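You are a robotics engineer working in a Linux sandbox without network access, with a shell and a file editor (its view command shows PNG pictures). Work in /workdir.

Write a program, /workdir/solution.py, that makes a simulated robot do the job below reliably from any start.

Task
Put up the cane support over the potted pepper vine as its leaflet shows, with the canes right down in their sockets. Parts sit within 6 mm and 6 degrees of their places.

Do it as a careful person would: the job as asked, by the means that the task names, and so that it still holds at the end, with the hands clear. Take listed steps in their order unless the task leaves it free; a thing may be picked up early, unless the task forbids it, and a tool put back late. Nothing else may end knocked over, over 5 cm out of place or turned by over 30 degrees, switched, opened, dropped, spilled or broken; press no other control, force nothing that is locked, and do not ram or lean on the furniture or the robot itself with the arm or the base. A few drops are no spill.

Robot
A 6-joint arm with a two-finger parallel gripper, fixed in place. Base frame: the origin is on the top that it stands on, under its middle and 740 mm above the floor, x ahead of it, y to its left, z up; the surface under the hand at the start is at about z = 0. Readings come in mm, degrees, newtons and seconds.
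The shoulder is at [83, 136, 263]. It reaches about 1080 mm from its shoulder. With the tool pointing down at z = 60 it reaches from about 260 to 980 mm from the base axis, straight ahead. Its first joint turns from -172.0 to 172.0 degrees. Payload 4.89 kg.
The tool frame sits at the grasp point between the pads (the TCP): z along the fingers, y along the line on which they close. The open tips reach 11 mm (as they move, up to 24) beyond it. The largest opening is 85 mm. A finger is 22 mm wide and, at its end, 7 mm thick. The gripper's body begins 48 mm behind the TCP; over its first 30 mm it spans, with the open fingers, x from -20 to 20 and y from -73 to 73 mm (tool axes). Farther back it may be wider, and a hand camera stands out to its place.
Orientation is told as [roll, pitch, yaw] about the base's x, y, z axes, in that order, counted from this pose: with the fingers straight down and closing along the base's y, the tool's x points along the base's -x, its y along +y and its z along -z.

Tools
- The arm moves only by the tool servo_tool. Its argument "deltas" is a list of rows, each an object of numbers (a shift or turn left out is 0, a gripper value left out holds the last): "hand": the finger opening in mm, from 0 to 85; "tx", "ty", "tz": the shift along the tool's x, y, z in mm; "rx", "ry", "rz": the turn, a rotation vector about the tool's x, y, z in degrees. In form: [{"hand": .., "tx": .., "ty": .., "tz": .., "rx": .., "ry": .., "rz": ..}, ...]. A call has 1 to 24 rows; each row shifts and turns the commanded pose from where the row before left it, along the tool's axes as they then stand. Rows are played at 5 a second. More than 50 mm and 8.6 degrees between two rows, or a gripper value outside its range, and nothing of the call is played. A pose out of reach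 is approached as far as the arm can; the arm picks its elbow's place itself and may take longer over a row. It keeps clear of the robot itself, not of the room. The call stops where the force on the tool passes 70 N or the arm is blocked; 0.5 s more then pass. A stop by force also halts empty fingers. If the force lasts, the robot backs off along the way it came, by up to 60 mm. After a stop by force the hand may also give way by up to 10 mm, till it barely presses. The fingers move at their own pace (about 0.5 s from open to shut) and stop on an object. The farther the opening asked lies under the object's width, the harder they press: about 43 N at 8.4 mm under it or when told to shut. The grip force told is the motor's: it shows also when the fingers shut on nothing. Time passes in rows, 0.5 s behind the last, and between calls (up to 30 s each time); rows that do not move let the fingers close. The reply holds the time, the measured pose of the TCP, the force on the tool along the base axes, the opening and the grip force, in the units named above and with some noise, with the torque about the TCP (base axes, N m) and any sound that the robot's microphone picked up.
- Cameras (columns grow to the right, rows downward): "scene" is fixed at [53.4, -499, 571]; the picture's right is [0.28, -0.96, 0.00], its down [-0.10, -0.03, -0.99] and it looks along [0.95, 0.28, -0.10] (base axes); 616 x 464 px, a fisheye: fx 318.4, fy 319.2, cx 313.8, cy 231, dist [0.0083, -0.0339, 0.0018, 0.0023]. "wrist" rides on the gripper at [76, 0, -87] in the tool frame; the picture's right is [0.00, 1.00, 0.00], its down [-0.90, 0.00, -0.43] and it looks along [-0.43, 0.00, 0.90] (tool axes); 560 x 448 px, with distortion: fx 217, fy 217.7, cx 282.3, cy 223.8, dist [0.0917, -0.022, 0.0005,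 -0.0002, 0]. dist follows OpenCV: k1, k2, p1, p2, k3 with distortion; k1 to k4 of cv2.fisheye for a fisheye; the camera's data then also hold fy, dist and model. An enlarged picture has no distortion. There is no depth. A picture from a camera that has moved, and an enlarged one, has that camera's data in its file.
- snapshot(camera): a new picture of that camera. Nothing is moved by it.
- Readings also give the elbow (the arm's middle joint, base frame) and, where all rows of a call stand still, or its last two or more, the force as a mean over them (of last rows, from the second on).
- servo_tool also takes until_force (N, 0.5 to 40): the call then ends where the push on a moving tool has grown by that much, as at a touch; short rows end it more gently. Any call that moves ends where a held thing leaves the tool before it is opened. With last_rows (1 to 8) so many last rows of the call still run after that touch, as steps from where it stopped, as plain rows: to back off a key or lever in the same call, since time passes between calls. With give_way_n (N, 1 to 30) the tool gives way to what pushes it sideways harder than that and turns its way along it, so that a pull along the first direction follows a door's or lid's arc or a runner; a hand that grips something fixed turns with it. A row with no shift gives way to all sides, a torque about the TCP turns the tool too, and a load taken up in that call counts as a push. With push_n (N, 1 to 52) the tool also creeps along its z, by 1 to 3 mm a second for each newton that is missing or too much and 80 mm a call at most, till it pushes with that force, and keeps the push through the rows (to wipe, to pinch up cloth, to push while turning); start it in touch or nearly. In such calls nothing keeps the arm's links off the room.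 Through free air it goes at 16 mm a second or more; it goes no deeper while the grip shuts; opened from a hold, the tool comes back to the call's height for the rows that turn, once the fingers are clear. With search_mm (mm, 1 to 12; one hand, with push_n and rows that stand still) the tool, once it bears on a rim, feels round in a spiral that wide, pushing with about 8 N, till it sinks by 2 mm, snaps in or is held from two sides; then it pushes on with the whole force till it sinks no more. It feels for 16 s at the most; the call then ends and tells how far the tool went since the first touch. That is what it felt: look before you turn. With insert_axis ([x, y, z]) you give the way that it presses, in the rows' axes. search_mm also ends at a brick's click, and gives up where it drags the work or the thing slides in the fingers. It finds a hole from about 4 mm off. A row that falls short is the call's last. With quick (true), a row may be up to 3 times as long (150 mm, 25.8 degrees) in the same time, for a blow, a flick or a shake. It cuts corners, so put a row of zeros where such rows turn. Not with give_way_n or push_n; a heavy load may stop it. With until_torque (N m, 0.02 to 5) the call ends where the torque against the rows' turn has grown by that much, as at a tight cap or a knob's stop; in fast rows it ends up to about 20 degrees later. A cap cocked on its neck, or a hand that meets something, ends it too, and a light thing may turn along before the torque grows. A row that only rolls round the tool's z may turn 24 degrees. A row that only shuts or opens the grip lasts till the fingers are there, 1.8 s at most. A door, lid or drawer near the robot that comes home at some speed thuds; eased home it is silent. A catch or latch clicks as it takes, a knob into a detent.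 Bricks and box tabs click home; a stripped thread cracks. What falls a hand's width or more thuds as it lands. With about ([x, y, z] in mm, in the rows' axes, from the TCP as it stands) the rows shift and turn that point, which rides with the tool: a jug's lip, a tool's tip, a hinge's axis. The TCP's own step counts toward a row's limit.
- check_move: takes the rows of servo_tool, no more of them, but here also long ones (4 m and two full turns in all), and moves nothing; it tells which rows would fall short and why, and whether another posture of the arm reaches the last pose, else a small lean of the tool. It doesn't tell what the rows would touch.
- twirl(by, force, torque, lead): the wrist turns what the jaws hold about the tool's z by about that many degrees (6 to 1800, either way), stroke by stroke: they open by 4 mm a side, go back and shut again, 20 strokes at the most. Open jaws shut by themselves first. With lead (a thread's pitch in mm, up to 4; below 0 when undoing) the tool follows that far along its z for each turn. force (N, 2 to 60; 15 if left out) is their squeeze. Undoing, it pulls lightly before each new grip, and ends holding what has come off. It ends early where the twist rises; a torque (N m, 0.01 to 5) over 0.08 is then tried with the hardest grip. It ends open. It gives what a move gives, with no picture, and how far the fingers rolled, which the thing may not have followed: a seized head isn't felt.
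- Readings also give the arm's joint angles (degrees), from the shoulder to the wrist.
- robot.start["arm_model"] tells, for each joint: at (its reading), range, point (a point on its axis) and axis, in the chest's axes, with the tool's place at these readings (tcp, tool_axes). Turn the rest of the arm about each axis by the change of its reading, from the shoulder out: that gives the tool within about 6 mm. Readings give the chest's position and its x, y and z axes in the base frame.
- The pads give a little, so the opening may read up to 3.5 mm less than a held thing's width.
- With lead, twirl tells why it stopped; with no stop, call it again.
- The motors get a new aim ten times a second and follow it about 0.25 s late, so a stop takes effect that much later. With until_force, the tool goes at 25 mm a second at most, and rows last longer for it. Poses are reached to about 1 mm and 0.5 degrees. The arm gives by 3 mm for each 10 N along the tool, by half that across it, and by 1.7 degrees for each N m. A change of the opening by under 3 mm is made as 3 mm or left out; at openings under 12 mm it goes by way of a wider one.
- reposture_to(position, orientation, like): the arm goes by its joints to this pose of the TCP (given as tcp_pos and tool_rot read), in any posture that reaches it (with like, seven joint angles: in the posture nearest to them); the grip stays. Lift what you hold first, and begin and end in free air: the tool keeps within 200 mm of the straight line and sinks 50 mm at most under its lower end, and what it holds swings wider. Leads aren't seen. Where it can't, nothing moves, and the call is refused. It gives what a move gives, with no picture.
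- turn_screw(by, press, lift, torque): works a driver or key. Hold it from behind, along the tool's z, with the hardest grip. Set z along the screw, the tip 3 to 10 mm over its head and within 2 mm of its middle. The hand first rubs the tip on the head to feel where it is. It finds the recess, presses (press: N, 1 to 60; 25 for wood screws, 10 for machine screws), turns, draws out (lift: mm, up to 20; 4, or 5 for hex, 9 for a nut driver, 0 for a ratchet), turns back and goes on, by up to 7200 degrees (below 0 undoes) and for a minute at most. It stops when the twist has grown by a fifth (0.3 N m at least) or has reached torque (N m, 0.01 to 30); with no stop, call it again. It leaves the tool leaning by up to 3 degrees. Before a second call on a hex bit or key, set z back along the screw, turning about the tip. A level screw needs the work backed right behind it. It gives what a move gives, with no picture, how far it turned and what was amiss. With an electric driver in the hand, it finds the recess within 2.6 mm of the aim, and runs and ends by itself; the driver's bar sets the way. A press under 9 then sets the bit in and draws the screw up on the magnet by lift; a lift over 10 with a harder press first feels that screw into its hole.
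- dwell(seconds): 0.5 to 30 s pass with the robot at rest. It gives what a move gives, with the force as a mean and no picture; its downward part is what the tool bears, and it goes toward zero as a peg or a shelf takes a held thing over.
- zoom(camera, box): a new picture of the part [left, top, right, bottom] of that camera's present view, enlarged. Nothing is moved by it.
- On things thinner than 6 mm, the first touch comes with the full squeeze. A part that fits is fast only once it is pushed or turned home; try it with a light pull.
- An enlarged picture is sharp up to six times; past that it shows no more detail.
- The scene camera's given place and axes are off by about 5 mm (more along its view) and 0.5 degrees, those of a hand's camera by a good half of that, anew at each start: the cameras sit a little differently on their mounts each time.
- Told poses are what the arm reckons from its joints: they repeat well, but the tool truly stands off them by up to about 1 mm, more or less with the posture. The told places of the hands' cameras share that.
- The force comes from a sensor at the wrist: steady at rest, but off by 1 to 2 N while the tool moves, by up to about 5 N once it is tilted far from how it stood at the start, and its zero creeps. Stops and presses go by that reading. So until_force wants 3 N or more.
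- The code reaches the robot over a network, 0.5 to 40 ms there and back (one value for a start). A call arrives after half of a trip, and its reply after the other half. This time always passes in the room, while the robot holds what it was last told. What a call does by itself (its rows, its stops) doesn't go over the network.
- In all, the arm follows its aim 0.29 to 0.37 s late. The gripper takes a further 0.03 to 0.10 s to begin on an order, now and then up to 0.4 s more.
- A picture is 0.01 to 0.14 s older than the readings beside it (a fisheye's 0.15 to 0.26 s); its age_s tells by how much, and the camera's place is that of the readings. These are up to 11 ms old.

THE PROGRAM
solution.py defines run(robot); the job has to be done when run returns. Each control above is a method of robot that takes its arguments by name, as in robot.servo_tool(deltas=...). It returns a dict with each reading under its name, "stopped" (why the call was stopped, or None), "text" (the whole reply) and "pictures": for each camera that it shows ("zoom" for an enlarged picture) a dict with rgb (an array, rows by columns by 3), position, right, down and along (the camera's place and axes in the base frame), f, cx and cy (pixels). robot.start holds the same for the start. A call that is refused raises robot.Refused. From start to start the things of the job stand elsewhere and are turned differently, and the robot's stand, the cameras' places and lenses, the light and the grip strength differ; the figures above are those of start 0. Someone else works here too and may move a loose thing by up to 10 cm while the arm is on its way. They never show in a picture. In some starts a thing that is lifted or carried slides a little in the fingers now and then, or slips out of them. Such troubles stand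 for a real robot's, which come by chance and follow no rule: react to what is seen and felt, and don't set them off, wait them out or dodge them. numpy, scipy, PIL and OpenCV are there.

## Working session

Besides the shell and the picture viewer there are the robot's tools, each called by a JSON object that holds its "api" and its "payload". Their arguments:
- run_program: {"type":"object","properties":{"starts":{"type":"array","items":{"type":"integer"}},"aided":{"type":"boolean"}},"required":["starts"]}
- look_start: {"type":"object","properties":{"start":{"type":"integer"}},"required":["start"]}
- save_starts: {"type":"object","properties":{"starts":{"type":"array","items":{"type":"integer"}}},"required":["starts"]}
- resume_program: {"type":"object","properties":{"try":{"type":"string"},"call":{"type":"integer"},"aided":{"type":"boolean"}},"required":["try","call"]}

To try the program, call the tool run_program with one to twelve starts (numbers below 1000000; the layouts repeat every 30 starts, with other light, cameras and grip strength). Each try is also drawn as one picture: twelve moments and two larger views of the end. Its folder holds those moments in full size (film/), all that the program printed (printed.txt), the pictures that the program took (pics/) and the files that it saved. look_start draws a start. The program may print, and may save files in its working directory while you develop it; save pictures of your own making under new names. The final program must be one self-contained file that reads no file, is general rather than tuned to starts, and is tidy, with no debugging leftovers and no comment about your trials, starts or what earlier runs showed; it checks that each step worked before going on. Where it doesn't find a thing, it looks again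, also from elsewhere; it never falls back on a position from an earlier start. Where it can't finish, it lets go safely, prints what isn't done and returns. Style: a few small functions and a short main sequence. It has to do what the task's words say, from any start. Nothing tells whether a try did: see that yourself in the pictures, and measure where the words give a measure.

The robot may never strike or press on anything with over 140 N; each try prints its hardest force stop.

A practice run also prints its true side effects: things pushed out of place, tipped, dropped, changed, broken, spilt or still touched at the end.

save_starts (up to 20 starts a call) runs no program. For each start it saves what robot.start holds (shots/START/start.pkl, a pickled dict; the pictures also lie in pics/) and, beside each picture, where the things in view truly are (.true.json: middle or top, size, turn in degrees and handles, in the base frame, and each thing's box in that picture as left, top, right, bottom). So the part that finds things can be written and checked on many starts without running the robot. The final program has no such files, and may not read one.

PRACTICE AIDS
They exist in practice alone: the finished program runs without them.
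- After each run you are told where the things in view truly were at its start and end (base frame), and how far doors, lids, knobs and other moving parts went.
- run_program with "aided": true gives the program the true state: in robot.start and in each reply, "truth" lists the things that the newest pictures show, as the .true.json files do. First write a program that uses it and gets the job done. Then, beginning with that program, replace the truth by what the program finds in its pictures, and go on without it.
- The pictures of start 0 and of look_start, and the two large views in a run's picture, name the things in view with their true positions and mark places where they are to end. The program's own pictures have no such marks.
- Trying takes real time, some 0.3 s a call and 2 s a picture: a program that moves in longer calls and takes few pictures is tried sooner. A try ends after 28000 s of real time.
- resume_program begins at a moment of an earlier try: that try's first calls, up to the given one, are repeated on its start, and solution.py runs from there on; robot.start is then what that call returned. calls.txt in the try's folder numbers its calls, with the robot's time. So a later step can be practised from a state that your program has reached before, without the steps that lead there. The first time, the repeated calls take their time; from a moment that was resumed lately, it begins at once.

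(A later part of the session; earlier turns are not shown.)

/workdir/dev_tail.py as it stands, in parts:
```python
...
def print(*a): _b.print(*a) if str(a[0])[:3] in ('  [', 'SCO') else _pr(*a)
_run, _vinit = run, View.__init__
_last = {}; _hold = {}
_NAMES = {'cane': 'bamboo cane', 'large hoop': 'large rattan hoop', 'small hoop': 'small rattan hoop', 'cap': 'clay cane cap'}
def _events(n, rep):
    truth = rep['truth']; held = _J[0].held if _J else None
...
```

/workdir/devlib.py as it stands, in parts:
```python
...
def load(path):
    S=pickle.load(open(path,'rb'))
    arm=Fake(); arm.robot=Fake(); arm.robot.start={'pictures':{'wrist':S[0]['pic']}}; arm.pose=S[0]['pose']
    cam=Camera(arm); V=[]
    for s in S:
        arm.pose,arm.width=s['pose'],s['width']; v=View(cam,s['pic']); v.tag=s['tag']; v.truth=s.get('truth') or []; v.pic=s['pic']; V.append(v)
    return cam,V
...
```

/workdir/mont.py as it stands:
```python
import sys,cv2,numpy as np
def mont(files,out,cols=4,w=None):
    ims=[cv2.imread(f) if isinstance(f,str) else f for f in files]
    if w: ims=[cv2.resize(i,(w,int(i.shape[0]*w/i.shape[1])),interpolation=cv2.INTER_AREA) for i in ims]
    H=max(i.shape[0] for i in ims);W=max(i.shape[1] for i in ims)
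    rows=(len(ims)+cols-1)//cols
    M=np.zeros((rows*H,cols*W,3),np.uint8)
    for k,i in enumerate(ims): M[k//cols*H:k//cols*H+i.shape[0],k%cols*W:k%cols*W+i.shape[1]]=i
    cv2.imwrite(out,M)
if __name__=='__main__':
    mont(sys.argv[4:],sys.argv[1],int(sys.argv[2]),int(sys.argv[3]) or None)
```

```bash
cd /workdir && cat src/e_job.py dev_tail.py mk.sh
```

```text
# ---------------------------------------------------------------- the job

FOUND = 0.62            # the least match at which a thing counts as seen
HIGH, CLEAR = 450, 340  # tool heights for looking about and for moving over everything
LEVEL = (8, 8, 0, 0, 0, 0)
MOUNT_SLACK = (3, 3, 5, 0.6, 0.6, 0.6)


class Job:
    def __init__(self, robot):
        self.arm = Arm(robot)
        self.camera = Camera(self.arm)
        self.pot = None
        self.things = []    # what stands about on the table
        self.fitted = []    # the numbers of the steps that are done
        self.askew = {}     # by step: parts that are on the pot, but not yet in their place
        self.held = None    # the part in the hand, with its pose in the tool frame
        self.grasp = None   # that pose as it was when the fingers shut
        self.origin = None  # where the held part was taken from

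    # ---- keeping clear

    def solids(self, but=None):
        things = self.things + list(self.askew.values())
        things += [Thing(STEPS[k][0], self.seat(k)) for k in self.fitted]
        return FIXTURES + [(thing.pose @ own, size) for thing in things if thing is not but
                           for own, size in thing.kind.solids]

    def gaps(self, corners, balls, but=None):
        poses = [pose for a, b in zip(corners, corners[1:]) for pose in between(a, b, 30, 20)[1:]]
        solids = self.solids(but)
        return np.min([self.arm.gaps(pose, balls, solids) for pose in corners[:1] + poses], axis=0)

    def plan(self, goal, height, then=()):
        """A clear route to the goal, if there is one."""
        arm, balls = self.arm, hand_shape(self.arm.width)
        if self.held:
            own = self.held.kind.balls
            balls = np.r_[balls, np.c_[apply(self.held.pose, own[:, :3]), own[:, 3]]]
        for extra in (0, 80, 160):
            route = arm.route(goal, height + extra)
            least = np.minimum(self.gaps(route[:1], balls) - 1, 0)
            if np.all(self.gaps(route[:-1], balls) > least) and arm.allows([*route, *then]):
                return route

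    def approach(self, ways, opening, height, but=None):
        """Goes to above the way (tool poses, from the outside in) that leaves the most room.

        Returns which one that is.
        """
        arm, balls = self.arm, hand_shape(opening)
        twist, costs = arm.joints(arm.aim)[5], {}
        for k, way in enumerate(ways):
            if all(map(arm.reaches, way)) and self.gaps(way[-1:], balls, but).min() > 0:
                top = arm.raised(way[0], height)
                gaps = self.gaps([top, *way], balls, but)
                if gaps.min() > 0:
                    costs[k] = (np.exp(-gaps / 6).sum() + max(CLEAR - top[2, 3], 0) / 200
                                + abs(arm.joints(top)[5] - twist) / 4000)
        for k in sorted(costs, key=costs.get)[:20]:
            route = self.plan(arm.raised(ways[k][0], height), height, ways[k])
            if route:
                arm.move(*route)
                return k
        raise Trouble("there is no room for the hand")

    # ---- finding things

    def look_round(self, place, twists, zoom_on=None):
        """Pictures from one place, with the hand turned to each twist that it can get to."""
        views = []
        if self.arm.joints(self.arm.aim)[5] * (twists[0] - twists[-1]) < 0:
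            twists = twists[::-1]
        for twist in twists:
            route = self.plan(self.arm.facing(place, twist), min(place[2], CLEAR))
            if route:
                self.arm.move(*route)
                views.append(self.camera.look(zoom_on, 230))
        return views

    def find_pot(self):
        here, twist = self.arm.pose[:3, 3], self.arm.joints(self.arm.pose)[5]
        for radius, swing in ((480, 0), (400, 30), (400, -30), (400, -60)):
            place = heading(bearing(here) + swing) * min(np.hypot(*here[:2]), radius) + HIGH * Z
            for twist in (twist, 120, 0, -120):
                for view in self.look_round(place, [twist]):
                    pose, score = locate([view], POT_RIM, grid(place - HIGH * Z, 700, 5), 5, LEVEL)
                    if score > 0.8:
                        return pose
        raise Trouble("the pot isn't to be seen")

    def survey(self):
        """Finds the pot, measures the camera's mount on it, and finds everything around it."""
        camera, pose = self.camera, self.find_pot()
        high = self.look_round(pose[:3, 3] + HIGH * Z, (-120, 0, 120))
        if len(high) < 2:
            raise Trouble("the hand can't get over the pot")
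        camera.white = np.nanmedian(np.concatenate([v.rgb[v.hidden == 0] for v in high]), axis=0)
        for view in high:
            view.balance()
        pose, _ = locate(high[-1:], POT_RIM, grid(pose[:3, 3], 130, 4), 4, LEVEL)
        low = self.look_round(pose[:3, 3] + 215 * Z, (-120, 0, 120), pose[:3, 3] + 80 * Z)
        told = camera.mount
        pose = refine(high + low, POT_RIM, pose, LEVEL, (10, 8, 6, 4), MOUNT_SLACK)
        pose, = search(low or high, POT, grid(pose[:3, 3], 0, 1, spins(120, 2)), 1.6)
        pose = refine(high + low, POT, pose, (3, 3, 0, 0, 0, 3), (3, 2, 1.5, 1.5), MOUNT_SLACK)
        if min(match([view], POT_RIM, pose, 2)[0] for view in high + low) < 0.75:
            camera.mount = told
            raise Trouble("the pictures of the pot don't agree")
        self.pot = Thing(POT, pose)
        self.things = [self.pot]
        self.take_stock(high)

    def known(self, kind):
        return [thing for thing in self.things if thing.kind is kind]

    def take_stock(self, views):
        """Adds the things that these pictures show and that aren't known yet."""
        middle = self.pot.pose[:3, 3]
        wanted = [kind for k, (kind, _) in enumerate(STEPS) if k not in [*self.fitted, *self.askew]]

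        def add(kind, poses, step, slack, least=FOUND):
            if not self.known(kind):
                pose, score = locate(views, kind, poses, step, slack)
                if score > least:
                    self.things.append(Thing(kind, pose))

        poses = grid(middle, 600, 25, spins(360, 8))
        facing_pot = np.einsum("nk,nk->n", poses[:, :3, 3] - middle, poses[:, :3, 1]) > 150
        add(LEAFLET, poses[facing_pot], 25, (30, 30, 0, 0, 0, 6), 0.35)
        add(HOLDER, grid(middle + 22.5 * Z, 500, 12, spins(180, 10)), 12, (10, 10, 0, 0, 0, 6))
        for holder in self.known(HOLDER):
            slots = [holder.pose @ shift([0, y, 97.5]) for y in (-65, 0, 65)]
            if np.abs(match(views, CANE_TOP, slots) - 0.35).min() < 0.25: print("slots", match(views, CANE_TOP, slots))
            self.things = [thing for thing in self.things if thing.kind is not CANE] + [
                Thing(CANE, slot) for slot in slots if match(views, CANE_TOP, slot) > 0.3]
        for kind, z in ((LARGE, 15.5), (SMALL, 15.5), (CAP, 16.5)):
            if kind in wanted:
                add(kind, grid(middle + z * Z, 500, 4), 4, LEVEL)
        for kind, rest in RESTS.items():
            for hoop in self.known(kind):
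                add(rest, grid(hoop.pose[:3, 3] * [1, 1, 0], 0, 1, spins(180, 3)), 2, (2, 2, 0, 0, 0, 3), 0.3)

    def find(self, kind):
        """The loose part of this kind that is nearest to the pot. Looks for one if none is known."""
        for offset in (0 * X, 200 * X, 200 * Y, -200 * X, -200 * Y):
            if not self.known(kind):
                views = self.look_round(self.pot.pose[:3, 3] + offset + HIGH * Z, (-120, 0, 120))
                if views:
                    self.follow(views, self.pot)
                    self.take_stock(views)
        if not self.known(kind):
            raise Trouble(f"no {kind.name} is to be seen")
        return min(self.known(kind), key=lambda part: apart(part.pose, self.pot.pose))

    def follow(self, views, thing):
        """Brings a standing thing's pose up to date, also if it was moved. True if it is seen."""
        kind, old = thing.kind, thing.pose
        if kind is CANE:
            return match(views, CANE_TOP, old)[0] > 0.3
        shape = POT_RIM if kind is POT else kind
        slack = (5, 5, 0, 0, 0, 2 * (kind in (POT, HOLDER)))
        pose = refine(views, kind, old, slack, (5, 3, 2, 2))
        if match(views, shape, pose)[0] < FOUND:
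            step, yaws = (12, range(-40, 41, 10)) if kind is HOLDER else (4, [0])
            turns = [turn(rotvec(old) + yaw * Z) for yaw in yaws]
            pose, score = locate(views, shape, grid(old[:3, 3], 130, step, turns), step, slack)
            if score < 0.75:
                return False
            if kind is POT:
                pose, = search(views, POT, [pose @ turn(yaw * Z) for yaw in range(-58, 60, 2)], 1.6)
                pose = refine(views, POT, pose, slack, (3, 2, 2))
            print(kind.name, "moved", (pose - old)[:3, 3])
        thing.pose = pose
        riders = {POT: self.askew.values(), HOLDER: self.known(CANE)}.get(kind, ())
        for rider in riders:
            rider.pose = pose @ inv(old) @ rider.pose
        return True

    def check(self, views, thing):
        """Follows the thing and its neighbours. Returns how far the one that moved most did."""
        near = [t for t in self.things if t.kind in (POT, HOLDER, LARGE, SMALL, CAP)
                and apart(t.pose, thing.pose) < 250 and t is not thing]
        before = [t.pose for t in near + [thing]]
        for other in near:
            self.follow(views, other)
        if thing not in self.askew.values() and not self.follow(views, thing):
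            raise Trouble(f"the {thing.kind.name} isn't where it was")
        return max(apart(t.pose, old) for t, old in zip(near + [thing], before))

    # ---- handling

    def seat(self, step):
        return self.pot.pose @ STEPS[step][1]

    def get_ready(self, part):
        """Brings the open fingers to 70 mm before the part. Returns the grip that they face."""
        arm, kind = self.arm, part.kind
        for _ in range(4):
            ways = [[part.pose @ grip @ shift(-70 * Z), part.pose @ grip] for grip in kind.grips]
            grip = kind.grips[self.approach(ways, kind.openings[0], CLEAR, part)]
            arm.grip(kind.openings[0])
            if self.check([self.camera.look()], part) < 8:
                arm.move(part.pose @ grip @ shift(-70 * Z))
                if self.check([self.camera.look()], part) < 4:
                    return grip
        raise Trouble(f"the {kind.name} doesn't stay where it is")

    def pick(self, part, lift):
        arm, kind = self.arm, part.kind
        grip = self.get_ready(part)
        arm.move(part.pose @ grip @ shift(-40 * Z))
        arm.play([part.pose @ grip], 4, until_force=5)
        if apart(arm.pose, part.pose @ grip) < 4:
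            arm.grip(0)
            arm.settle()
        if abs(arm.width - kind.openings[1]) > 4:
            arm.grip(kind.openings[0])
            arm.move(arm.aim @ shift(-70 * Z), step=15)
            raise Trouble(f"the fingers missed the {kind.name}")
        self.things = [thing for thing in self.things if thing is not part]
        self.grasp = aligned(DOWN, inv(grip))
        self.held, self.origin = Thing(kind, self.grasp), part.pose
        arm.move(shift(lift * (part.pose[:3, 2] if kind is CANE else Z)) @ arm.aim, step=15)

    def inspect_grip(self, view):
        """Measures how the part sits in the fingers."""
        kind, tool = self.held.kind, self.arm.pose
        own, poses = shift(-kind.pivot * Z) @ self.grasp, shift(kind.pivot * Z) @ kind.sway
        shape = Kind(kind.name, placed(own, kind.outline))
        if kind is CANE:
            tips = poses @ own @ [-4.5, 0, -115, 1]
            pose, slack = tool @ poses[view.first_edge(tips[:, :3])], (0, 0.5, 0, 1, 0, 0)
        else:
            pose, slack = search([view], shape, tool @ poses, 2)[0], (1.5, 0.5, 1.5, 3, 3, 0.5)
        pose = refine([view], shape, pose, slack)
        self.held.pose = inv(tool) @ pose @ own
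        self.note = match([view], shape, pose, 2)[0]

    def over(self, seat, height):
        """The tool pose that has the held part at that height over the seat."""
        return aligned(self.arm.aim @ self.held.pose, seat @ shift(height * Z)) @ inv(self.held.pose)

    def carry(self, step):
        """Brings the held part to hover over its seat."""
        arm, kind = self.arm, self.held.kind
        for _ in range(4):
            seat = self.seat(step)
            tools = [seat @ spin @ inv(self.held.pose) for spin in spins(360, 5)]
            if kind is CANE:
                tools = [tool for tool in tools if angle_between(tool[:3, 0], seat[:3, 0]) < 28]
            ways = [[shift(kind.hover * seat[:3, 2]) @ tool, tool, tool @ shift(-50 * Z), tool]
                    for tool in tools]
            way = ways[self.approach(ways, kind.openings[2], CLEAR + 165 * (kind is CANE))]
            view = self.camera.look()
            if self.check([view], self.pot) < 8:
                self.inspect_grip(view)
                if apart(self.over(seat, 0), way[-1]) < 15:
                    break
        for _ in range(3):
            arm.move(self.over(self.seat(step), kind.hover))
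            view = self.camera.look(apply(self.pot.pose, 80 * Z) if kind is CANE else None, 240)
            self.check([view], self.pot)
            self.inspect_grip(view)
            if apart(arm.pose, self.over(self.seat(step), kind.hover)) < 4:
                return
        raise Trouble(f"the {kind.name} can't be lined up")

    def set_down(self, seat, height):
        """Lowers the held part by touch from that height, and lets go if it got to the seat."""
        arm, kind = self.arm, self.held.kind
        beyond, force = kind.press
        start = self.over(seat, height)
        arm.move(start, step=20)
        touched = arm.play([self.over(seat, -beyond)], 4, until_force=force)
        short = (inv(seat) @ arm.pose @ self.held.pose)[2, 3]
        if short > 15 or (beyond and not touched):
            if kind is CANE and short > 45:  # on the socket's rim, which tells how far it has slid
                self.grasp = self.grasp @ shift((SOCKET_DEPTH - short) * Z)
            arm.move(start, step=15)
            raise Trouble(f"the {kind.name} didn't come to rest in its place ({short:.0f} mm)")
        self.let_go()

    def let_go(self):
        self.arm.grip(self.held.kind.openings[2])
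        self.held = None
        self.arm.move(self.arm.aim @ shift(-50 * Z), step=15)
        self.arm.move(self.arm.raised(self.arm.aim, CLEAR))
        self.arm.grip(85)

    def review(self):
        """Measures the parts on the pot from two sides, and sorts out those not in their place."""
        middle = self.pot.pose[:3, 3]
        views = self.look_round(middle + CLEAR * Z, (-90, 90), middle + 160 * Z)
        if len(views) < 2 or not self.follow(views, self.pot):
            raise Trouble("the pot can't be seen from two sides")
        steps, self.fitted, self.askew = sorted([*self.fitted, *self.askew]), [], {}
        for step in steps:
            kind, seat = STEPS[step][0], self.seat(step)
            if kind is CANE:
                pose, score = seat, match(views, CANE_TOP, seat)[0] + 0.15
            else:
                poses = [seat @ shift(z * Z) @ lean for z in range(0, 60, 3)
                         for lean in tilts(*[range(-24, 25, 6)] * 2)]
                pose, score = locate(views, kind, poses, 3, (4, 4, 4, 4, 4, 0))
            self.seen.append((step, pose, score))
            if score < 0.45:
                print(f"The {kind.name} is no longer on the pot.")
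            elif apart(pose, seat) < 4.5 and angle_between(pose[:3, 2], seat[:3, 2]) < 4.5:
                self.fitted.append(step)
            else:
                self.askew[step] = Thing(kind, pose)

    def fit(self, step):
        """One step of the leaflet."""
        kind = STEPS[step][0]
        if step in self.askew:
            self.pick(self.askew[step], 15)
            del self.askew[step]
            self.inspect_grip(self.camera.look())
            self.set_down(self.seat(step), 15)
        else:
            if not self.held:
                self.pick(self.find(kind), 60)
            self.carry(step)
            self.set_down(self.seat(step), kind.hover)
        self.fitted.append(step)
        self.review()

    def recover(self):
        """After a trouble: finds out what is in the hand, and forgets what may have changed."""
        self.arm.settle()
        if self.held and self.arm.width < self.held.kind.openings[1] - 4:
            self.held = None
        if self.pot and not self.held:
            self.things = [t for t in self.things if not isinstance(t.kind, Part) or t.kind is CANE]
            views = self.look_round(self.pot.pose[:3, 3] + HIGH * Z, (-120, 0, 120))
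            self.follow(views, self.pot)
            self.take_stock(views)

    def to_do(self):
        return [step for step in range(len(STEPS)) if step not in self.fitted]

    seen = []


def run(robot):
    job, troubles = Job(robot), 0
    while job.to_do() and troubles < 5:
        try:
            if not job.pot:
                job.survey()
            job.fit(job.to_do()[0])
        except Trouble as trouble:
            print("Trouble:", trouble)
            troubles += 1
            job.recover()


# ======================= development hooks
import pickle as _pk, traceback as _tb, sys as _sys
_S = []; _L = []; _C = []; _SP = []
import builtins as _b
def _pr(*a): _b.print('  [%d]' % _SP[0].n, *a)
def print(*a): _b.print(*a) if str(a[0])[:3] in ('  [', 'SCO') else _pr(*a)
_run, _vinit = run, View.__init__
_last = {}; _hold = {}
_NAMES = {'cane': 'bamboo cane', 'large hoop': 'large rattan hoop', 'small hoop': 'small rattan hoop', 'cap': 'clay cane cap'}
def _events(n, rep):
    truth = rep['truth']; held = _J[0].held if _J else None
    _L.append((n, rep['t'], rep['tcp_pos'], rep['tool_rot'], rep['width'], rep['ft_force'], truth, held and held.kind.name))
    if held:
        tool = shift(rep['tcp_pos']) @ turn(Rotation.from_euler('xyz', rep['tool_rot'], degrees=True).as_rotvec(degrees=True)) @ DOWN
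        c = [(apply(inv(tool), t['centre']), t) for t in truth if t['name'] == _NAMES[held.kind.name]]
        if c:
            p, t = min(c, key=lambda x: np.linalg.norm(x[0] - held.pose[:3, 3]))
            q = _hold.setdefault('p', p if np.linalg.norm(p - held.pose[:3, 3]) < 9 and 'hoop' in held.kind.name else held.pose[:3, 3])
            if np.linalg.norm(p - q) > 3.5 and rep['width'] < held.kind.openings[1] + 4: print('  [%d] INHAND' % n, held.kind.name, q.round(0), '->', p.round(0), 'z', t['centre'][2], 'tilt', t['tilt'], 'w', rep['width']); _hold['p'] = p
    else: _hold.clear()
    for t in truth:
        if 'bamboo' in t['name']: continue
        c = np.array(t['centre']); o = _last.get(t['name'])
        h = held and _NAMES[held.kind.name] == t['name']
        if o is not None and np.linalg.norm(c - o[0]) > 5 and not h and not o[2]: print('  [%d] EVENT' % n, t['name'], o[0], '->', c, 'yaw', o[1], t['yaw'], 'tilt', t['tilt'])
        _last[t['name']] = (c, t['yaw'], bool(h))
def _score(truth):
    pot = [t for t in truth if t['name'] == 'pepper vine pot']
    if not pot: return print('SCORE no pot')
    c = np.array(pot[0]['centre']); out = []; ok = 0
    for t in truth:
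        d = np.array(t['centre']) - c; r = np.hypot(*d[:2]); z = t['centre'][2]
        want = {'bamboo cane': (37.5, 142, 12), 'large rattan hoop': (0, 131, 0), 'small rattan hoop': (0, 190, 0), 'clay cane cap': (0, 244, 0)}.get(t['name'])
        if want:
            good = np.hypot(r - want[0], z - want[1]) < 5 and abs(t['tilt'] - want[2]) <= 5; ok += good
            if not good or 'hoop' in t['name']: out.append('%s r%.0f z%.0f t%.0f' % (t['name'][:6], r, z, t['tilt']))
    print('SCORE', ok, out)
class _Spy:
    def __init__(s, r): s._r = r; s.start = r.start; s.Refused = r.Refused; s.truth = None; s.n = 0
    def __getattr__(s, k):
        f = getattr(s._r, k)
        def g(**kw):
            rep = f(**kw); s.n += 1
            if 'truth' in rep: s.truth = rep['truth']
            if 'truth' in rep and 't' in rep: _events(s.n, rep)
            st = rep.get('stopped') or rep.get('out of reach, approached as far as the arm can')
            if st and not ('until_force' in kw and 'as much as was asked' in str(st)): _pr('STOP', str(st)[:150], rep['tcp_pos'], rep['width'])
            if k == 'check_move' and 'would fall short' in rep: _pr('CHECK', str(rep['would fall short'])[-130:]) if len(_C) < 2 else 0; _C.append(1)
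            return rep
        return g
def _init(self, camera, picture):
    _vinit(self, camera, picture)
    fr = _sys._getframe(2); tag = fr.f_code.co_name
    if tag.startswith('<'): tag = fr.f_back.f_code.co_name
    j = _J[0]
    _S.append(dict(tag=tag, pic=picture, pose=camera.arm.pose.copy(), width=camera.arm.width, truth=camera.arm.robot.truth, call=camera.arm.robot.n,
                   mount=camera.mount.copy(), white=camera.white, held=None if not j.held else (j.held.kind.name, j.held.pose.copy()),
                   things=[(t.kind.name, t.pose.copy()) for t in j.things], fitted=[(STEPS[k][0].name, STEPS[k][1]) for k in j.fitted], grasp=j.grasp))
View.__init__ = _init
_J = []; _jinit = Job.__init__
def _ji(self, robot): _J.append(self); _jinit(self, robot)
Job.__init__ = _ji
_ig, _rv = Job.inspect_grip, Job.review
def _tr(name, near):
    c = [t for t in _SP[0].truth or [] if t['name'] == _NAMES[name]]
    return min(c, key=lambda t: np.linalg.norm(t['centre'] - near)) if c else None
def _ig2(self, views):
    _ig(self, views); p = self.arm.pose @ self.held.pose; t = _tr(self.held.kind.name, p[:3, 3])
    if t:
        e = (p[:3, 3] - t['centre']) @ self.arm.pose[:3, :3]; dt = angle_between(p[:3, 2], Z) - t['tilt']
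        if np.linalg.norm(e) > 3.5 or abs(dt) > 3 or self.note < .5: _pr('GRIPFIT', self.held.kind.name, 'err', e.round(0), 'tilt err %.0f' % dt, 'match %.2f' % self.note)
def _rv2(self):
    del self.seen[:]; _rv(self)
    for step, p, score in self.seen:
        t = _tr(STEPS[step][0].name, p[:3, 3])
        if t:
            e = p[:3, 3] - t['centre']; tilt = angle_between(p[:3, 2], Z); _R.append((step, e, tilt, t['tilt'], score, t['centre'][2]))
            if step not in self.fitted or score < .55 or step > 2 and (np.linalg.norm(e) > 2.5 or abs(tilt - t['tilt']) > 2): _pr('REVIEW', step, 'err', e.round(0), 'tilt %.1f true %d' % (tilt, t['tilt']), 'z', t['centre'][2], 'match %.2f' % score)
_R = []; Job.inspect_grip, Job.review = _ig2, _rv2
def run(robot):
    np.set_printoptions(precision=1, suppress=True)
    spy = _Spy(robot); _SP.append(spy)
    try: _run(spy)
    except Trouble as e: print('  [%d] TROUBLE' % spy.n, e)
    except Exception: print(_tb.format_exc()[-600:])
    if spy.truth: _score(spy.truth)
    _S.insert(0, dict(tag='start', pic=robot.start['pictures']['wrist'], pose=Arm(robot).pose, width=85, truth=robot.start.get('truth'), call=0))
    _pk.dump(_S, open('shots.pkl', 'wb')); _pk.dump(_L, open('log.pkl', 'wb')); _pk.dump(_R, open('rev.pkl', 'wb'))
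cd /workdir; cat src/*.py > solution.py; [ "$1" = final ] || cat dev_tail.py >> solution.py; python3 -c "import solution"
```

```bash
cd /workdir && cat devlib.py sv.py lg.py; ls runs | tail -12; ls runs/036*
```

```text
import pickle,glob,time,importlib,sys
exec(''.join(open(f).read() for f in sorted(glob.glob('/workdir/src/*.py'))))
from mont import mont
class Fake: pass
def load(path):
    S=pickle.load(open(path,'rb'))
    arm=Fake(); arm.robot=Fake(); arm.robot.start={'pictures':{'wrist':S[0]['pic']}}; arm.pose=S[0]['pose']
    cam=Camera(arm); V=[]
    for s in S:
        arm.pose,arm.width=s['pose'],s['width']; v=View(cam,s['pic']); v.tag=s['tag']; v.truth=s.get('truth') or []; v.pic=s['pic']; V.append(v)
    return cam,V
def tru(V,name):
    out={}
    for v in V:
        for t in v.truth:
            if name in t['name']: out[tuple(np.round(np.array(t['centre'])/8))]=t
    return list(out.values())
def draw(v,items,k=1,mask=True):
    im=np.nan_to_num(v.rgb)[...,::-1].copy()
    if mask: im[v.hidden>0]=im[v.hidden>0]*.7+[50,0,0]
    im=cv2.resize(np.clip(im,0,255).astype(np.uint8),None,fx=k,fy=k,interpolation=cv2.INTER_CUBIC)
    for kind,pose in items:
        if kind.outline is None: continue
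        p,o,sh=v.silhouette(kind.outline,pose[None])
        for u,w in (v.pixels(p[0][sh[0]])+.5)*k-.5:
            if abs(u)+abs(w)<5000: cv2.circle(im,(int(round(u)),int(round(w))),1,(255,255,0),-1)
    return im
def fmt(P): return str(np.round(P[:3,3],1).tolist())+' yaw %.1f tilt %.1f'%(bearing(P[:3,0]),angle_between(P[:3,2],Z))
KINDS={k.name:k for k in (POT,CANE,LARGE,SMALL,CAP,HOLDER,LEAFLET,*RESTS.values())}
def load2(run):
    """views with the mounts and white that the program ended with"""
    path=glob.glob(f'/workdir/runs/{run}*')[0]+'/shots.pkl'
    S=pickle.load(open(path,'rb'))
    arm=Fake(); arm.robot=Fake(); arm.robot.start={'pictures':{'wrist':S[0]['pic']}}; arm.pose=S[0]['pose']
    cam=Camera(arm); cam.mount0=cam.mount; cam.mount=S[-1]['mount']; cam.white=S[-1]['white']; V=[]
    for s in S:
        arm.pose,arm.width=s['pose'],s['width']; v=View(cam,s['pic']); v.tag=s['tag']; v.truth=s.get('truth') or []; v.s=s; V.append(v)
    return cam,V
def beliefs(v):
    s=v.s; it=[(KINDS[n],p) for n,p in s.get('things',[]) if n in KINDS]
    if s.get('held'): it.append((KINDS[s['held'][0]],s['pose']@s['held'][1]))
    if it: it+=[(KINDS[n],it[0][1]@p) for n,p in s.get('fitted',[])]
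    return it
from devlib import *
cam,V=load2(sys.argv[1])
if len(sys.argv)==2: print([(i,v.tag,v.s['call']) for i,v in enumerate(V)]); sys.exit()
idx=[int(i) for i in sys.argv[2].split(',')]; w=int(sys.argv[3]) if len(sys.argv)>3 else 560
ims=[]
for i in idx:
    im=draw(V[i],beliefs(V[i]) if len(sys.argv)<5 else [],w/560,mask=len(sys.argv)<5); cv2.putText(im,f'{i} {V[i].tag} c{V[i].s["call"]}',(5,18),0,.6,(0,255,255),2); ims.append(im)
mont(ims,'pics/m1.png',min(len(ims),1500//w),w)
import pickle,glob,sys,numpy as np
from scipy.spatial.transform import Rotation as R
L=pickle.load(open(glob.glob(f'runs/{sys.argv[1]}*')[0]+'/log.pkl','rb'))
name=sys.argv[2]; a,b=int(sys.argv[3]),int(sys.argv[4])
D=np.diag([-1,1,-1])
for n,t,p,r,w,f,tr,h in L:
    if a<=n<=b:
        M=R.from_euler('xyz',r,degrees=True).as_matrix()@D
        c=[x for x in tr if name in x['name'] and 'rest' not in x['name'] and 'holder' not in x['name']]
        c=sorted(c,key=lambda x:np.linalg.norm(np.array(x['centre'])-p))[:1]
        print(n,t,np.round(p).astype(int),'lean %.0f'%np.degrees(np.arccos(-M[2,2])),'w',w,'F',np.round(f,1),[(np.round((np.array(x['centre'])-p)@M,1).tolist(),x['centre'][2],x['tilt']) for x in c])
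027_start179
028_start151
029_start151
030_start151
031_start12
032_start151
032_start27
033_start150
034_start150
035_start174
036_start151
036_start174
runs/036_start151:
calls.txt
film
film.png
log.pkl
pics
printed.txt
rev.pkl
shots.pkl
solution.py

runs/036_start174:
calls.txt
film
film.png
log.pkl
pics
printed.txt
rev.pkl
shots.pkl
solution.py
```

View /workdir/start0/pics/000_scene.png

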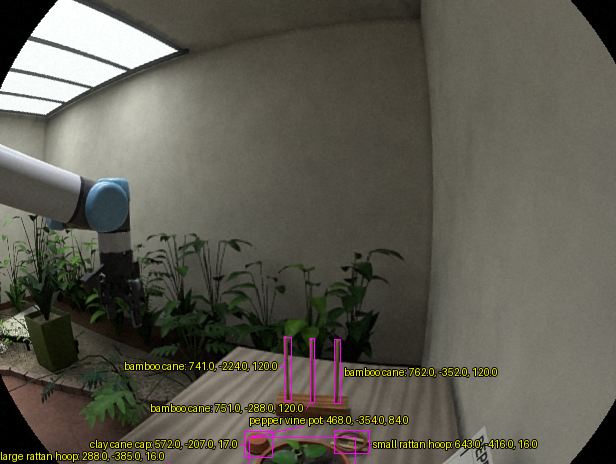

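```bash
cd /workdir && python3 sv.py 036_start174 && cat runs/036_start174/printed.txt && cat runs/036_start151/printed.txt
```

```text
[(0, 'start', 0), (1, 'look_round', 4), (2, 'look_round', 8), (3, 'look_round', 12), (4, 'look_round', 16), (5, 'look_round', 20), (6, 'look_round', 24), (7, 'look_round', 28), (8, 'get_ready', 33), (9, 'get_ready', 36), (10, 'carry', 45), (11, 'carry', 48), (12, 'look_round', 59), (13, 'look_round', 64), (14, 'get_ready', 69), (15, 'get_ready', 72), (16, 'carry', 82), (17, 'carry', 85), (18, 'look_round', 96), (19, 'look_round', 101), (20, 'get_ready', 106), (21, 'get_ready', 109), (22, 'carry', 118), (23, 'carry', 121), (24, 'look_round', 132), (25, 'look_round', 137), (26, 'get_ready', 142), (27, 'get_ready', 145), (28, 'carry', 154), (29, 'carry', 157), (30, 'look_round', 168), (31, 'look_round', 173), (32, 'get_ready', 178), (33, 'get_ready', 181), (34, 'carry', 190), (35, 'carry', 193), (36, 'look_round', 203), (37, 'look_round', 208), (38, 'get_ready', 213), (39, 'get_ready', 216), (40, 'carry', 225), (41, 'carry', 228), (42, 'carry', 231), (43, 'look_round', 241), (44, 'look_round', 246), (45, 'look_round', 250), (46, 'look_round', 254), (47, 'look_round', 258), (48, 'look_round', 262), (49, 'look_round', 266), (50, 'look_round', 270), (51, 'look_round', 274), (52, 'look_round', 278), (53, 'look_round', 282), (54, 'look_round', 286), (55, 'look_round', 290), (56, 'look_round', 294), (57, 'look_round', 298), (58, 'look_round', 302), (59, 'look_round', 306), (60, 'look_round', 311), (61, 'look_round', 315), (62, 'look_round', 319), (63, 'look_round', 323), (64, 'look_round', 327), (65, 'look_round', 331), (66, 'look_round', 335), (67, 'look_round', 339), (68, 'look_round', 343), (69, 'look_round', 347), (70, 'look_round', 351), (71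, 'look_round', 355), (72, 'look_round', 359), (73, 'look_round', 363), (74, 'look_round', 367), (75, 'look_round', 371), (76, 'look_round', 375), (77, 'look_round', 379), (78, 'look_round', 384), (79, 'look_round', 388), (80, 'look_round', 392), (81, 'look_round', 396), (82, 'look_round', 400), (83, 'look_round', 404), (84, 'look_round', 408), (85, 'look_round', 412), (86, 'look_round', 416), (87, 'look_round', 420), (88, 'look_round', 424), (89, 'look_round', 428), (90, 'look_round', 432), (91, 'look_round', 436), (92, 'look_round', 440), (93, 'look_round', 444), (94, 'look_round', 448), (95, 'look_round', 452), (96, 'look_round', 457), (97, 'look_round', 461), (98, 'look_round', 465), (99, 'look_round', 469), (100, 'look_round', 473), (101, 'look_round', 477), (102, 'look_round', 481), (103, 'look_round', 485), (104, 'look_round', 489), (105, 'look_round', 493), (106, 'look_round', 497), (107, 'look_round', 501), (108, 'look_round', 505), (109, 'look_round', 509), (110, 'look_round', 513), (111, 'look_round', 517), (112, 'look_round', 521), (113, 'look_round', 525), (114, 'look_round', 530), (115, 'look_round', 534), (116, 'look_round', 538), (117, 'look_round', 542), (118, 'look_round', 546), (119, 'look_round', 550), (120, 'look_round', 554), (121, 'look_round', 558), (122, 'look_round', 562), (123, 'look_round', 566), (124, 'look_round', 570), (125, 'look_round', 574), (126, 'look_round', 578), (127, 'look_round', 582), (128, 'look_round', 586), (129, 'look_round', 590), (130, 'look_round', 594), (131, 'look_round', 598), (132, 'look_round', 603), (133, 'look_round', 607), (134, 'look_round', 611)]
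  [208] REVIEW 3 err [-0.  0.  3.] tilt 0.7 true 1 z 130.0 match 0.71
  [228] GRIPFIT cap err [ 4. -0. -2.] tilt err 18 match 0.98
  [231] GRIPFIT cap err [ 1.  0. -2.] tilt err -19 match 0.68
  [246] The cane is no longer on the pot.
  [246] The cane is no longer on the pot.
  [246] The cane is no longer on the pot.
  [246] The small hoop is no longer on the pot.
  [246] REVIEW 0 err [0. 1. 0.] tilt 12.0 true 13 z 142.0 match 0.28
  [246] REVIEW 1 err [-1. -1.  0.] tilt 12.0 true 13 z 142.0 match 0.32
  [246] REVIEW 2 err [ 2. -0.  0.] tilt 12.0 true 13 z 142.0 match 0.26
  [246] REVIEW 3 err [-0.  0.  4.] tilt 1.6 true 0 z 130.0 match 0.57
  [246] REVIEW 4 err [0. 0. 1.] tilt 2.7 true 0 z 188.0 match 0.36
  [246] REVIEW 5 err [-1. -0.  2.] tilt 3.6 true 0 z 244.0 match 0.82
  [306] Trouble: no cane is to be seen
  [379] Trouble: no cane is to be seen
  [452] Trouble: no cane is to be seen
  [525] Trouble: no cane is to be seen
  [598] Trouble: no cane is to be seen
SCORE 6 ['large  r0 z130 t0', 'small  r0 z188 t0']
  [129] Trouble: the cane didn't come to rest in its place (58 mm)
  [233] EVENT clay cane cap [378. -74.  17.] -> [ 391. -123.   17.] yaw -138.0 -140.0 tilt 0
  [234] EVENT clay cane cap [ 391. -123.   17.] -> [ 402. -162.   17.] yaw -140.0 -144.0 tilt 0
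  [235] STOP stopped in row 1: the force on the tool passed its limit at 70 N (the readings are from after the stop); the commanded pose is now the measured one [376.4, -73.5, 24.4] 0.0
  [238] Trouble: the fingers missed the cap
  [286] The cane is no longer on the pot.
  [286] The cane is no longer on the pot.
  [286] The cane is no longer on the pot.
  [286] The small hoop is no longer on the pot.
  [286] REVIEW 0 err [1. 1. 0.] tilt 12.0 true 13 z 142.0 match 0.34
  [286] REVIEW 1 err [-2.  1.  0.] tilt 12.0 true 13 z 142.0 match 0.29
  [286] REVIEW 2 err [-1. -2.  0.] tilt 12.0 true 13 z 142.0 match 0.28
  [286] REVIEW 3 err [-0.  1.  3.] tilt 4.1 true 1 z 130.0 match 0.58
  [286] REVIEW 4 err [-0. -0.  0.] tilt 5.4 true 3 z 188.0 match 0.39
  [346] Trouble: no cane is to be seen
  [419] Trouble: no cane is to be seen
  [492] Trouble: no cane is to be seen
SCORE 6 ['large  r0 z130 t1', 'small  r1 z188 t3']
```

```bash
cd /workdir && python3 sv.py 036_start174 30,31,36,37,43,44 500
```

```text
(no output)
```

View /workdir/pics/m1.png

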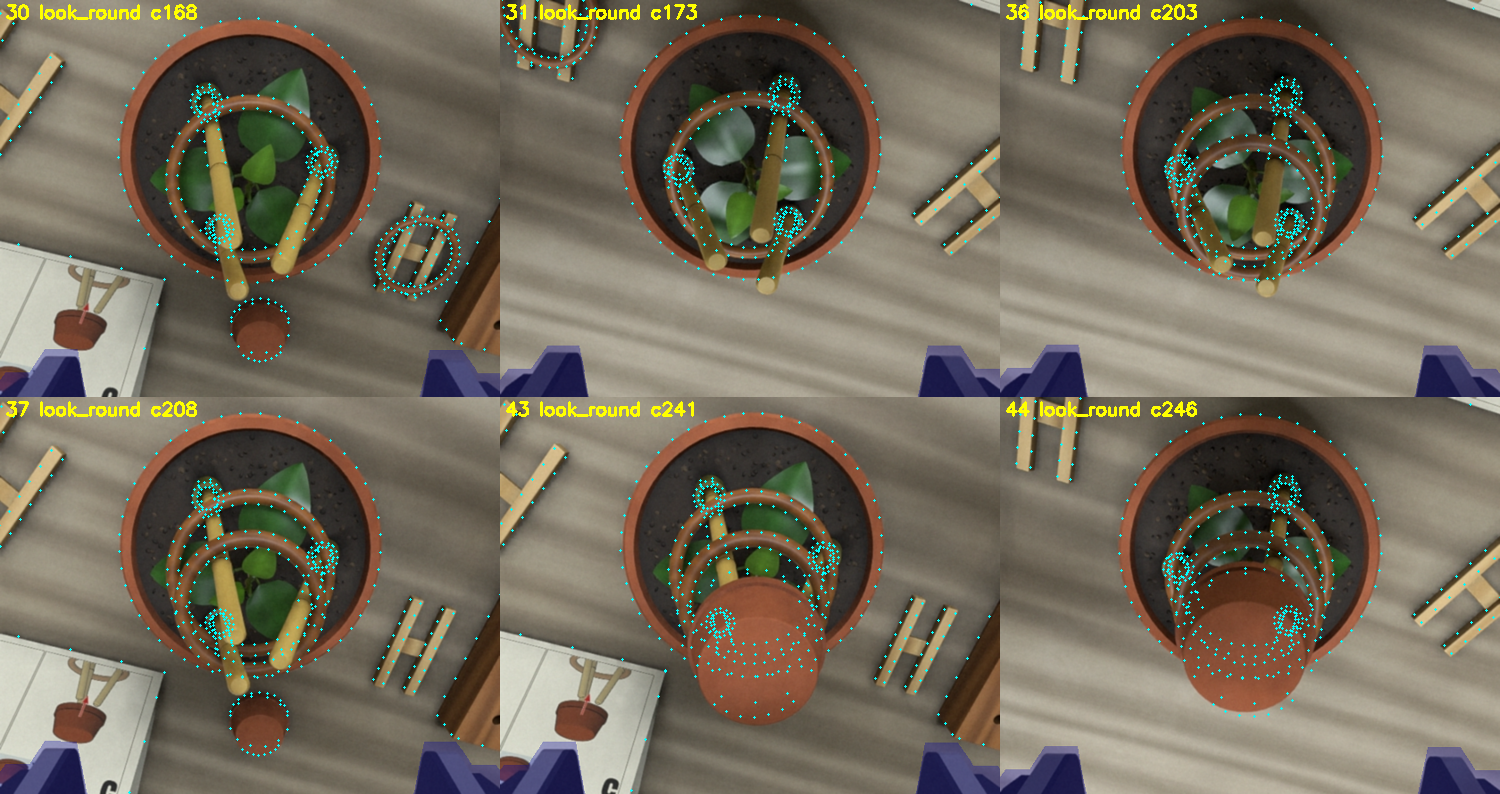

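```bash
cd /workdir && python3 sv.py 036_start174 39,40,41,42 750 && python3 lg.py 036_start174 cap 216 236; ls shots | head -50 | tr '\n' ' '
```

```text
217 297.9 [ 511 -411   61] lean 20 w 84.8 F [-1.3  0.3 -1.4] [([-1.5, 0.1, 46.1], 17.0, 0)]
218 300.5 [ 505 -422   23] lean 20 w 84.8 F [-1.1  0.2 -0.6] [([-1.0, 0.3, 5.8], 17.0, 0)]
219 302.3 [ 505 -422   23] lean 20 w 58.8 F [-1.3  0.3 -0.8] [([-1.0, 0.4, 6.2], 17.0, 0)]
220 303.3 [ 505 -422   23] lean 20 w 58.8 F [-1.3  0.1 -0.7] [([-1.0, 0.4, 6.2], 17.0, 0)]
221 304.9 [ 505 -422   83] lean 20 w 58.8 F [-1.2 -0.8 -1.6] [([-1.1, 0.6, 7.3], 76.0, 0)]
223 309.0 [ 338 -480  340] lean 20 w 58.8 F [-0.3  0.3 -0.9] [([-0.3, 0.1, 7.0], 333.0, 1)]
224 310.0 [ 338 -480  340] lean 20 w 58.8 F [-0.3  0.3 -1.2] [([-0.9, -0.3, 6.8], 333.0, 1)]
226 310.8 [ 338 -482  299] lean 21 w 58.8 F [-0.9 -0.1 -1.5] [([-0.8, -0.1, 7.0], 292.0, 1)]
227 311.8 [ 338 -482  299] lean 21 w 58.8 F [-1.   0.  -1.7] [([-1.4, 0.5, 6.9], 292.0, 1)]
229 313.1 [ 342 -479  296] lean 40 w 58.8 F [-1.6 -0.7 -2.4] [([-0.5, -0.2, 7.1], 290.0, 20)]
230 314.1 [ 342 -479  296] lean 40 w 58.8 F [-1.8 -0.5 -2.5] [([-0.5, -0.2, 6.9], 290.0, 20)]
232 314.9 [ 341 -480  297] lean 41 w 58.8 F [-1.3 -0.5 -2.6] [([-1.4, 0.2, 7.1], 291.0, 21)]
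233 318.3 [ 341 -480  251] lean 41 w 58.8 F [-1.6 -0.5 -2. ] [([-0.6, 0.4, 6.7], 246.0, 19)]
234 319.2 [ 340 -480  251] lean 41 w 79.6 F [-1.9 -0.4 -1.9] [([-4.7, 0.4, 5.4], 244.0, 0)]
235 320.6 [ 363 -457  289] lean 41 w 79.6 F [-1.2 -0.8 -2.3] [([-4.8, -0.4, 55.5], 244.0, 0)]
236 321.6 [ 364 -457  340] lean 41 w 79.6 F [-1.8 -0.8 -2.4] [([-37.5, -0.1, 93.9], 244.0, 0)]
0 1 10 11 12 13 14 15 16 17 18 19 2 20 21 22 23 24 25 26 27 28 29 3 30 31 32 36 37 39 4 5 6 60 61 66 67 7 8 9 
```

View /workdir/pics/m1.png

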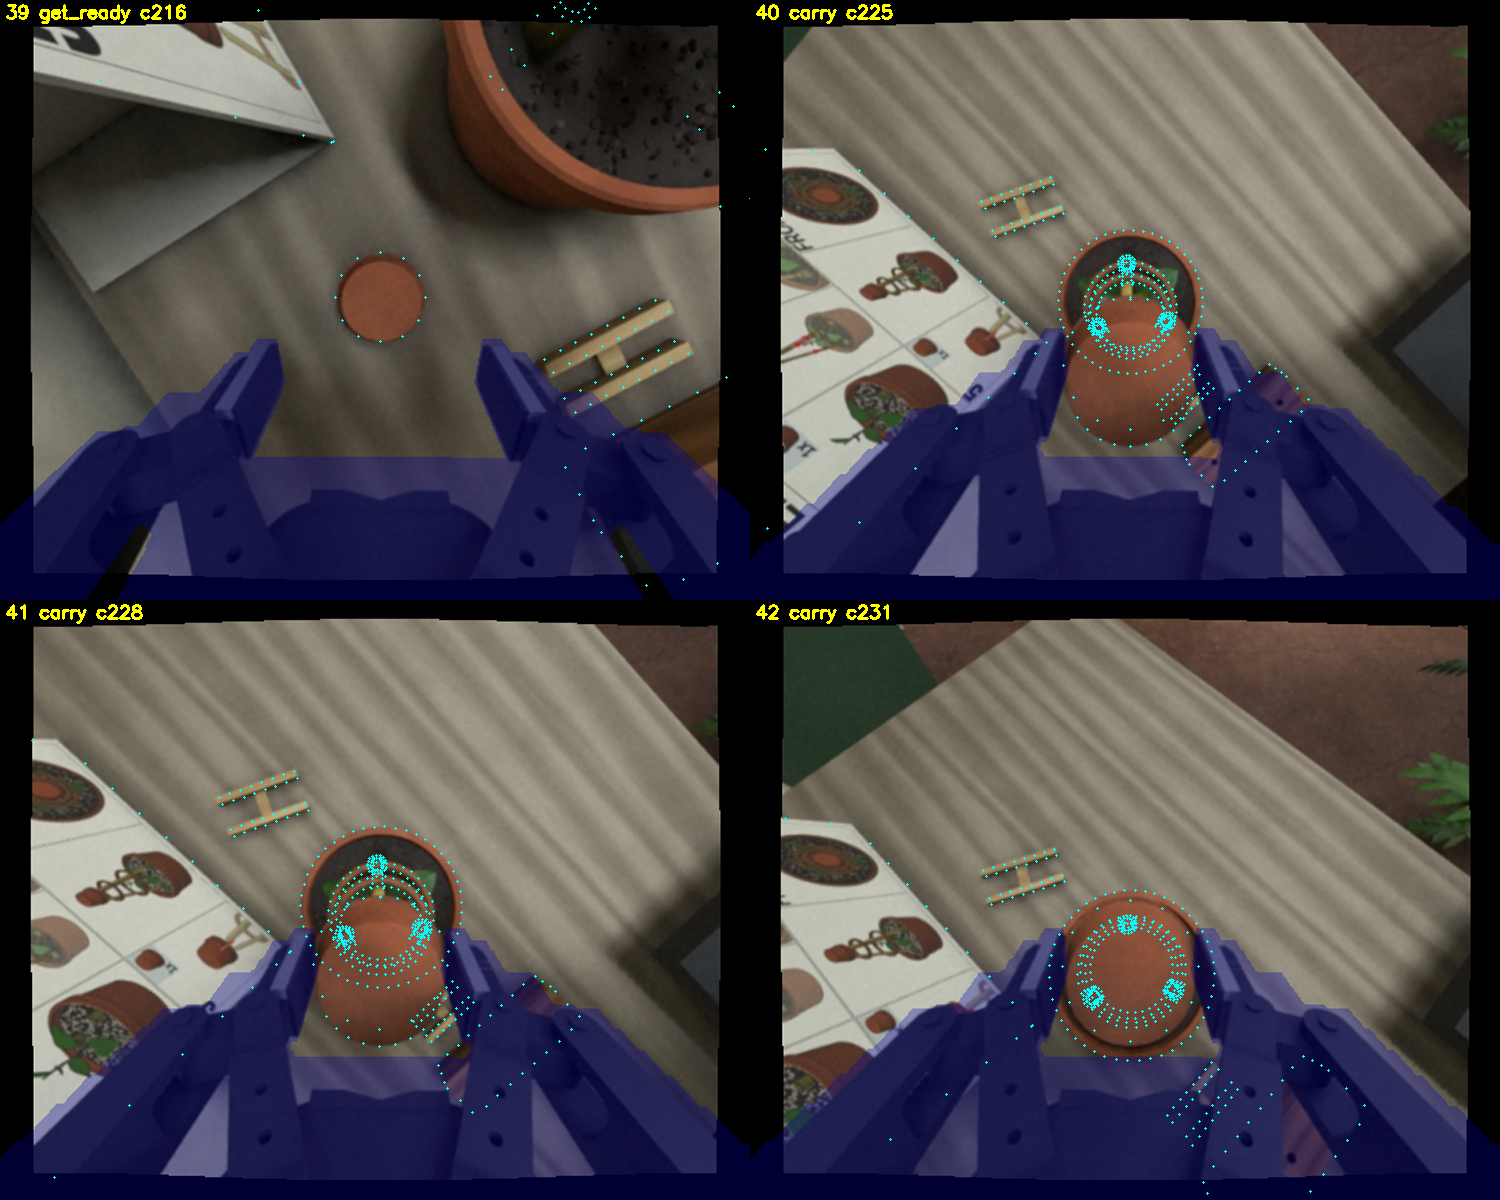

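```bash
cd /workdir && cat t8.py | head -50; echo ----; cat t7.py | head -40; python3 - <<'E'
import json
d=json.load(open('/workdir/shots/0/pics/'+[f for f in __import__('os').listdir('/workdir/shots/0/pics') if 'scene' in f and 'true' in f][0]))
print(json.dumps(d)[:900])
E
```

```text
from devlib import *
np.set_printoptions(precision=2,suppress=True,linewidth=170)
runs=['023','024','026']+['027_start%d'%k for k in (151,156,159,174,176,179)]+['035']
D=[]
for r in runs:
    cam,V=load2(r); cols=[]
    for i,v in enumerate(V):
        if v.s.get('held') and v.s['held'][0]=='cane' and v.tag in('place','carry'):
            c=min((apply(inv(v.tool),t['centre']) for t in v.truth if 'bamboo' in t['name']),key=lambda p:np.linalg.norm(p-[0,0,105]),default=None)
            if c is None or np.linalg.norm(c-[0,0,105])>15: continue
            D.append((r,i,v,c))
            if v.f>300:
                px=v.pixels(apply(inv(cam.mount),[[c[0],c[1],z] for z in (150,185,205,212)])).astype(int)
                if px[:,1].max()<440: cols.append([v.rgb[y,x]/cam.white for x,y in px])
    if 0:
        cols=np.array(cols)[:3]; print(r,'white',cam.white,' | '.join(' '.join('%.1f/%.2f/%.2f'%(g,r_/g,b/g) for r_,g,b in c[[0,3]]) for c in cols))


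from scipy.ndimage import median_filter
own=shift(-5*Z)@inv(upright(105*Z,0))
A=np.arange(-20,20.1,.25); SW=np.array(tilts([0],A))
def tipfit(v,n,thr):
    ends=(inv(v.camera.mount)@shift(5*Z)@SW@own@[-4.5,0,-115,1])[:,:3]
    px=v.pixels(ends).astype(np.float32)
    c=cv2.remap(v.rgb/v.camera.white,px[None],None,cv2.INTER_LINEAR,borderValue=(np.nan,)*3)[0]
    c=median_filter(c,(3,1))
    jump=np.nan_to_num(np.linalg.norm(c[n:]-c[:-n],axis=1)/np.linalg.norm(c[:-n],axis=1))
    first=np.argmax(jump>thr)
    g=np.nan_to_num(np.linalg.norm(np.diff(c,axis=0),axis=1))
    seg=g[first:first+n+3]**2; k=first+.5+seg@np.arange(len(seg))/seg.sum()
    return np.interp(k,np.arange(len(A)),A),jump[:max(first-n,1)].max(),jump[first:first+n+2].max()
print(apply(own,[-4.5,0,-115]))
for n,thr in ((4,.25),(4,.2),(6,.25),(6,.3)):
    E=[]
    for r,i,v,c in D:
        a,pre,j=tipfit(v,n,thr); tip=apply(shift(5*Z)@turn(a*Y)@own,-115*Z)
        E.append((tip[0]-c[0],pre,j,v.f>300,v.tool[2,3]>430,v.tool[2,3]<330))
    E=np.array(E)
    for nm,m in (('high',E[:,4]>0),('hover',(E[:,4]==0)&(E[:,3]==0)),('zoom',E[:,3]>0)):
        e=E[m&(E[:,5]==0)]; print(n,thr,nm,len(e),'bad',(abs(e[:,0])>5).sum(),'err',np.percentile(e[:,0],[10,50,90]),'before',np.percentile(e[:,1],[50,90,100]),'jump',np.percentile(e[:,2],[0,10,50]))
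    print([(D[k][0][-3:],D[k][1],round(E[k,0])) for k in np.where((abs(E[:,0])>5)&(E[:,5]==0))[0]][:14])
----
from devlib import *
np.set_printoptions(precision=2,suppress=True,linewidth=170)
runs=['023','024','026']+['027_start%d'%k for k in (151,156,159,174,176,179)]+['035']
D=[]
for r in runs:
    cam,V=load2(r); cols=[]
    for i,v in enumerate(V):
        if v.s.get('held') and v.s['held'][0]=='cane' and v.tag in('place','carry'):
            c=min((apply(inv(v.tool),t['centre']) for t in v.truth if 'bamboo' in t['name']),key=lambda p:np.linalg.norm(p-[0,0,105]),default=None)
            if c is None or np.linalg.norm(c-[0,0,105])>15: continue
            D.append((r,i,v,c))
            if v.f>300:
                px=v.pixels(apply(inv(cam.mount),[[c[0],c[1],z] for z in (150,185,205,212)])).astype(int)
                if px[:,1].max()<440: cols.append([v.rgb[y,x]/cam.white for x,y in px])
    if 0:
        cols=np.array(cols)[:3]; print(r,'white',cam.white,' | '.join(' '.join('%.1f/%.2f/%.2f'%(g,r_/g,b/g) for r_,g,b in c[[0,3]]) for c in cols))

own=shift(-5*Z)@inv(upright(105*Z,0))
def shape(looks,n):
    out=heading(np.r_[np.linspace(-20,20,n),np.linspace(160,200,n)])
    return Kind('c',placed(own,np.concatenate([np.r_[edge(np.linspace(-105*Z,45*Z,6),X,Y,l,4.5),edge(4.5*out-115*Z,-Z,out,l)] for l in looks])))
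for name,sh,gap in (('warm.12',shape([(1,.12)],9),2.5),('warm.25',shape([(1,.25)],9),2.5),('warm.35',shape([(1,.35)],9),3),('warm.25+red',shape([(1,.25),(2,.4)],9),2.5),('warm.25+yel',shape([(1,.25),(4,.2)],9),2.5)):
    E=[]
    for r,i,v,c in D:
        P=v.tool@shift(5*Z)@np.array(tilts([0],np.arange(-20,20.1,.5)))
        vs=[v] if v.f<300 else [v]
        s=match(vs,sh,P,gap); k=s.argmax(); p=refine(vs,sh,P[k],(.5,.5,0,1,3,0),(4,3,2,2)); tip=apply(inv(v.tool)@p@own,-115*Z)
        far=np.abs(np.arange(len(s))-k)>3
        E.append((tip[0]-c[0],s[k],s[far].max(),v.f>300,v.tool[2,3]>430,v.tool[2,3]<330))
    E=np.array(E)
    for nm,m in (('high',E[:,4]>0),('hover',(E[:,4]==0)&(E[:,3]==0)),('zoom',E[:,3]>0)):
        e=E[m&(E[:,5]==0)]; print(name,nm,len(e),'bad',(abs(e[:,0])>5).sum(),'err',np.percentile(e[:,0],[10,50,90]),'score',np.percentile(e[:,1],[0,20,50]),'margin',np.percentile(e[:,1]-e[:,2],[0,20,50]))
    print([(D[k][0][-3:],D[k][1],round(E[k,0])) for k in np.where((abs(E[:,0])>5)&(E[:,5]==0))[0]][:14])
{"time_s": 0.0, "things": [{"name": "pepper vine pot", "centre": [468.0, -354.0, 84.0], "size": [184.0, 181.0, 167.0], "yaw": -180.0, "tilt": 0, "foot_top_z": [0.0, 167.0], "box": [249, 437, 355, 517]}, {"name": "bamboo cane", "centre": [741.0, -224.0, 120.0], "size": [9.0, 9.0, 230.0], "yaw": -171.0, "tilt": 0, "foot_top_z": [5.0, 235.0], "box": [284, 337, 291, 400]}, {"name": "bamboo cane", "centre": [751.0, -288.0, 120.0], "size": [9.0, 9.0, 230.0], "yaw": -171.0, "tilt": 0, "foot_top_z": [5.0, 235.0], "box": [310, 338, 314, 402]}, {"name": "bamboo cane", "centre": [762.0, -352.0, 120.0], "size": [9.0, 9.0, 230.0], "yaw": -171.0, "tilt": 0, "foot_top_z": [5.0, 235.0], "box": [334, 339, 340, 403]}, {"name": "large rattan hoop", "centre": [288.0, -385.0, 16.0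], "size": [102.0, 102.0, 7.0], "yaw": -151.0, "tilt": 0, "foot_top_z": [12.0, 19.0], "box": [250, 532, 322, 579]}, {"name": "smal
```

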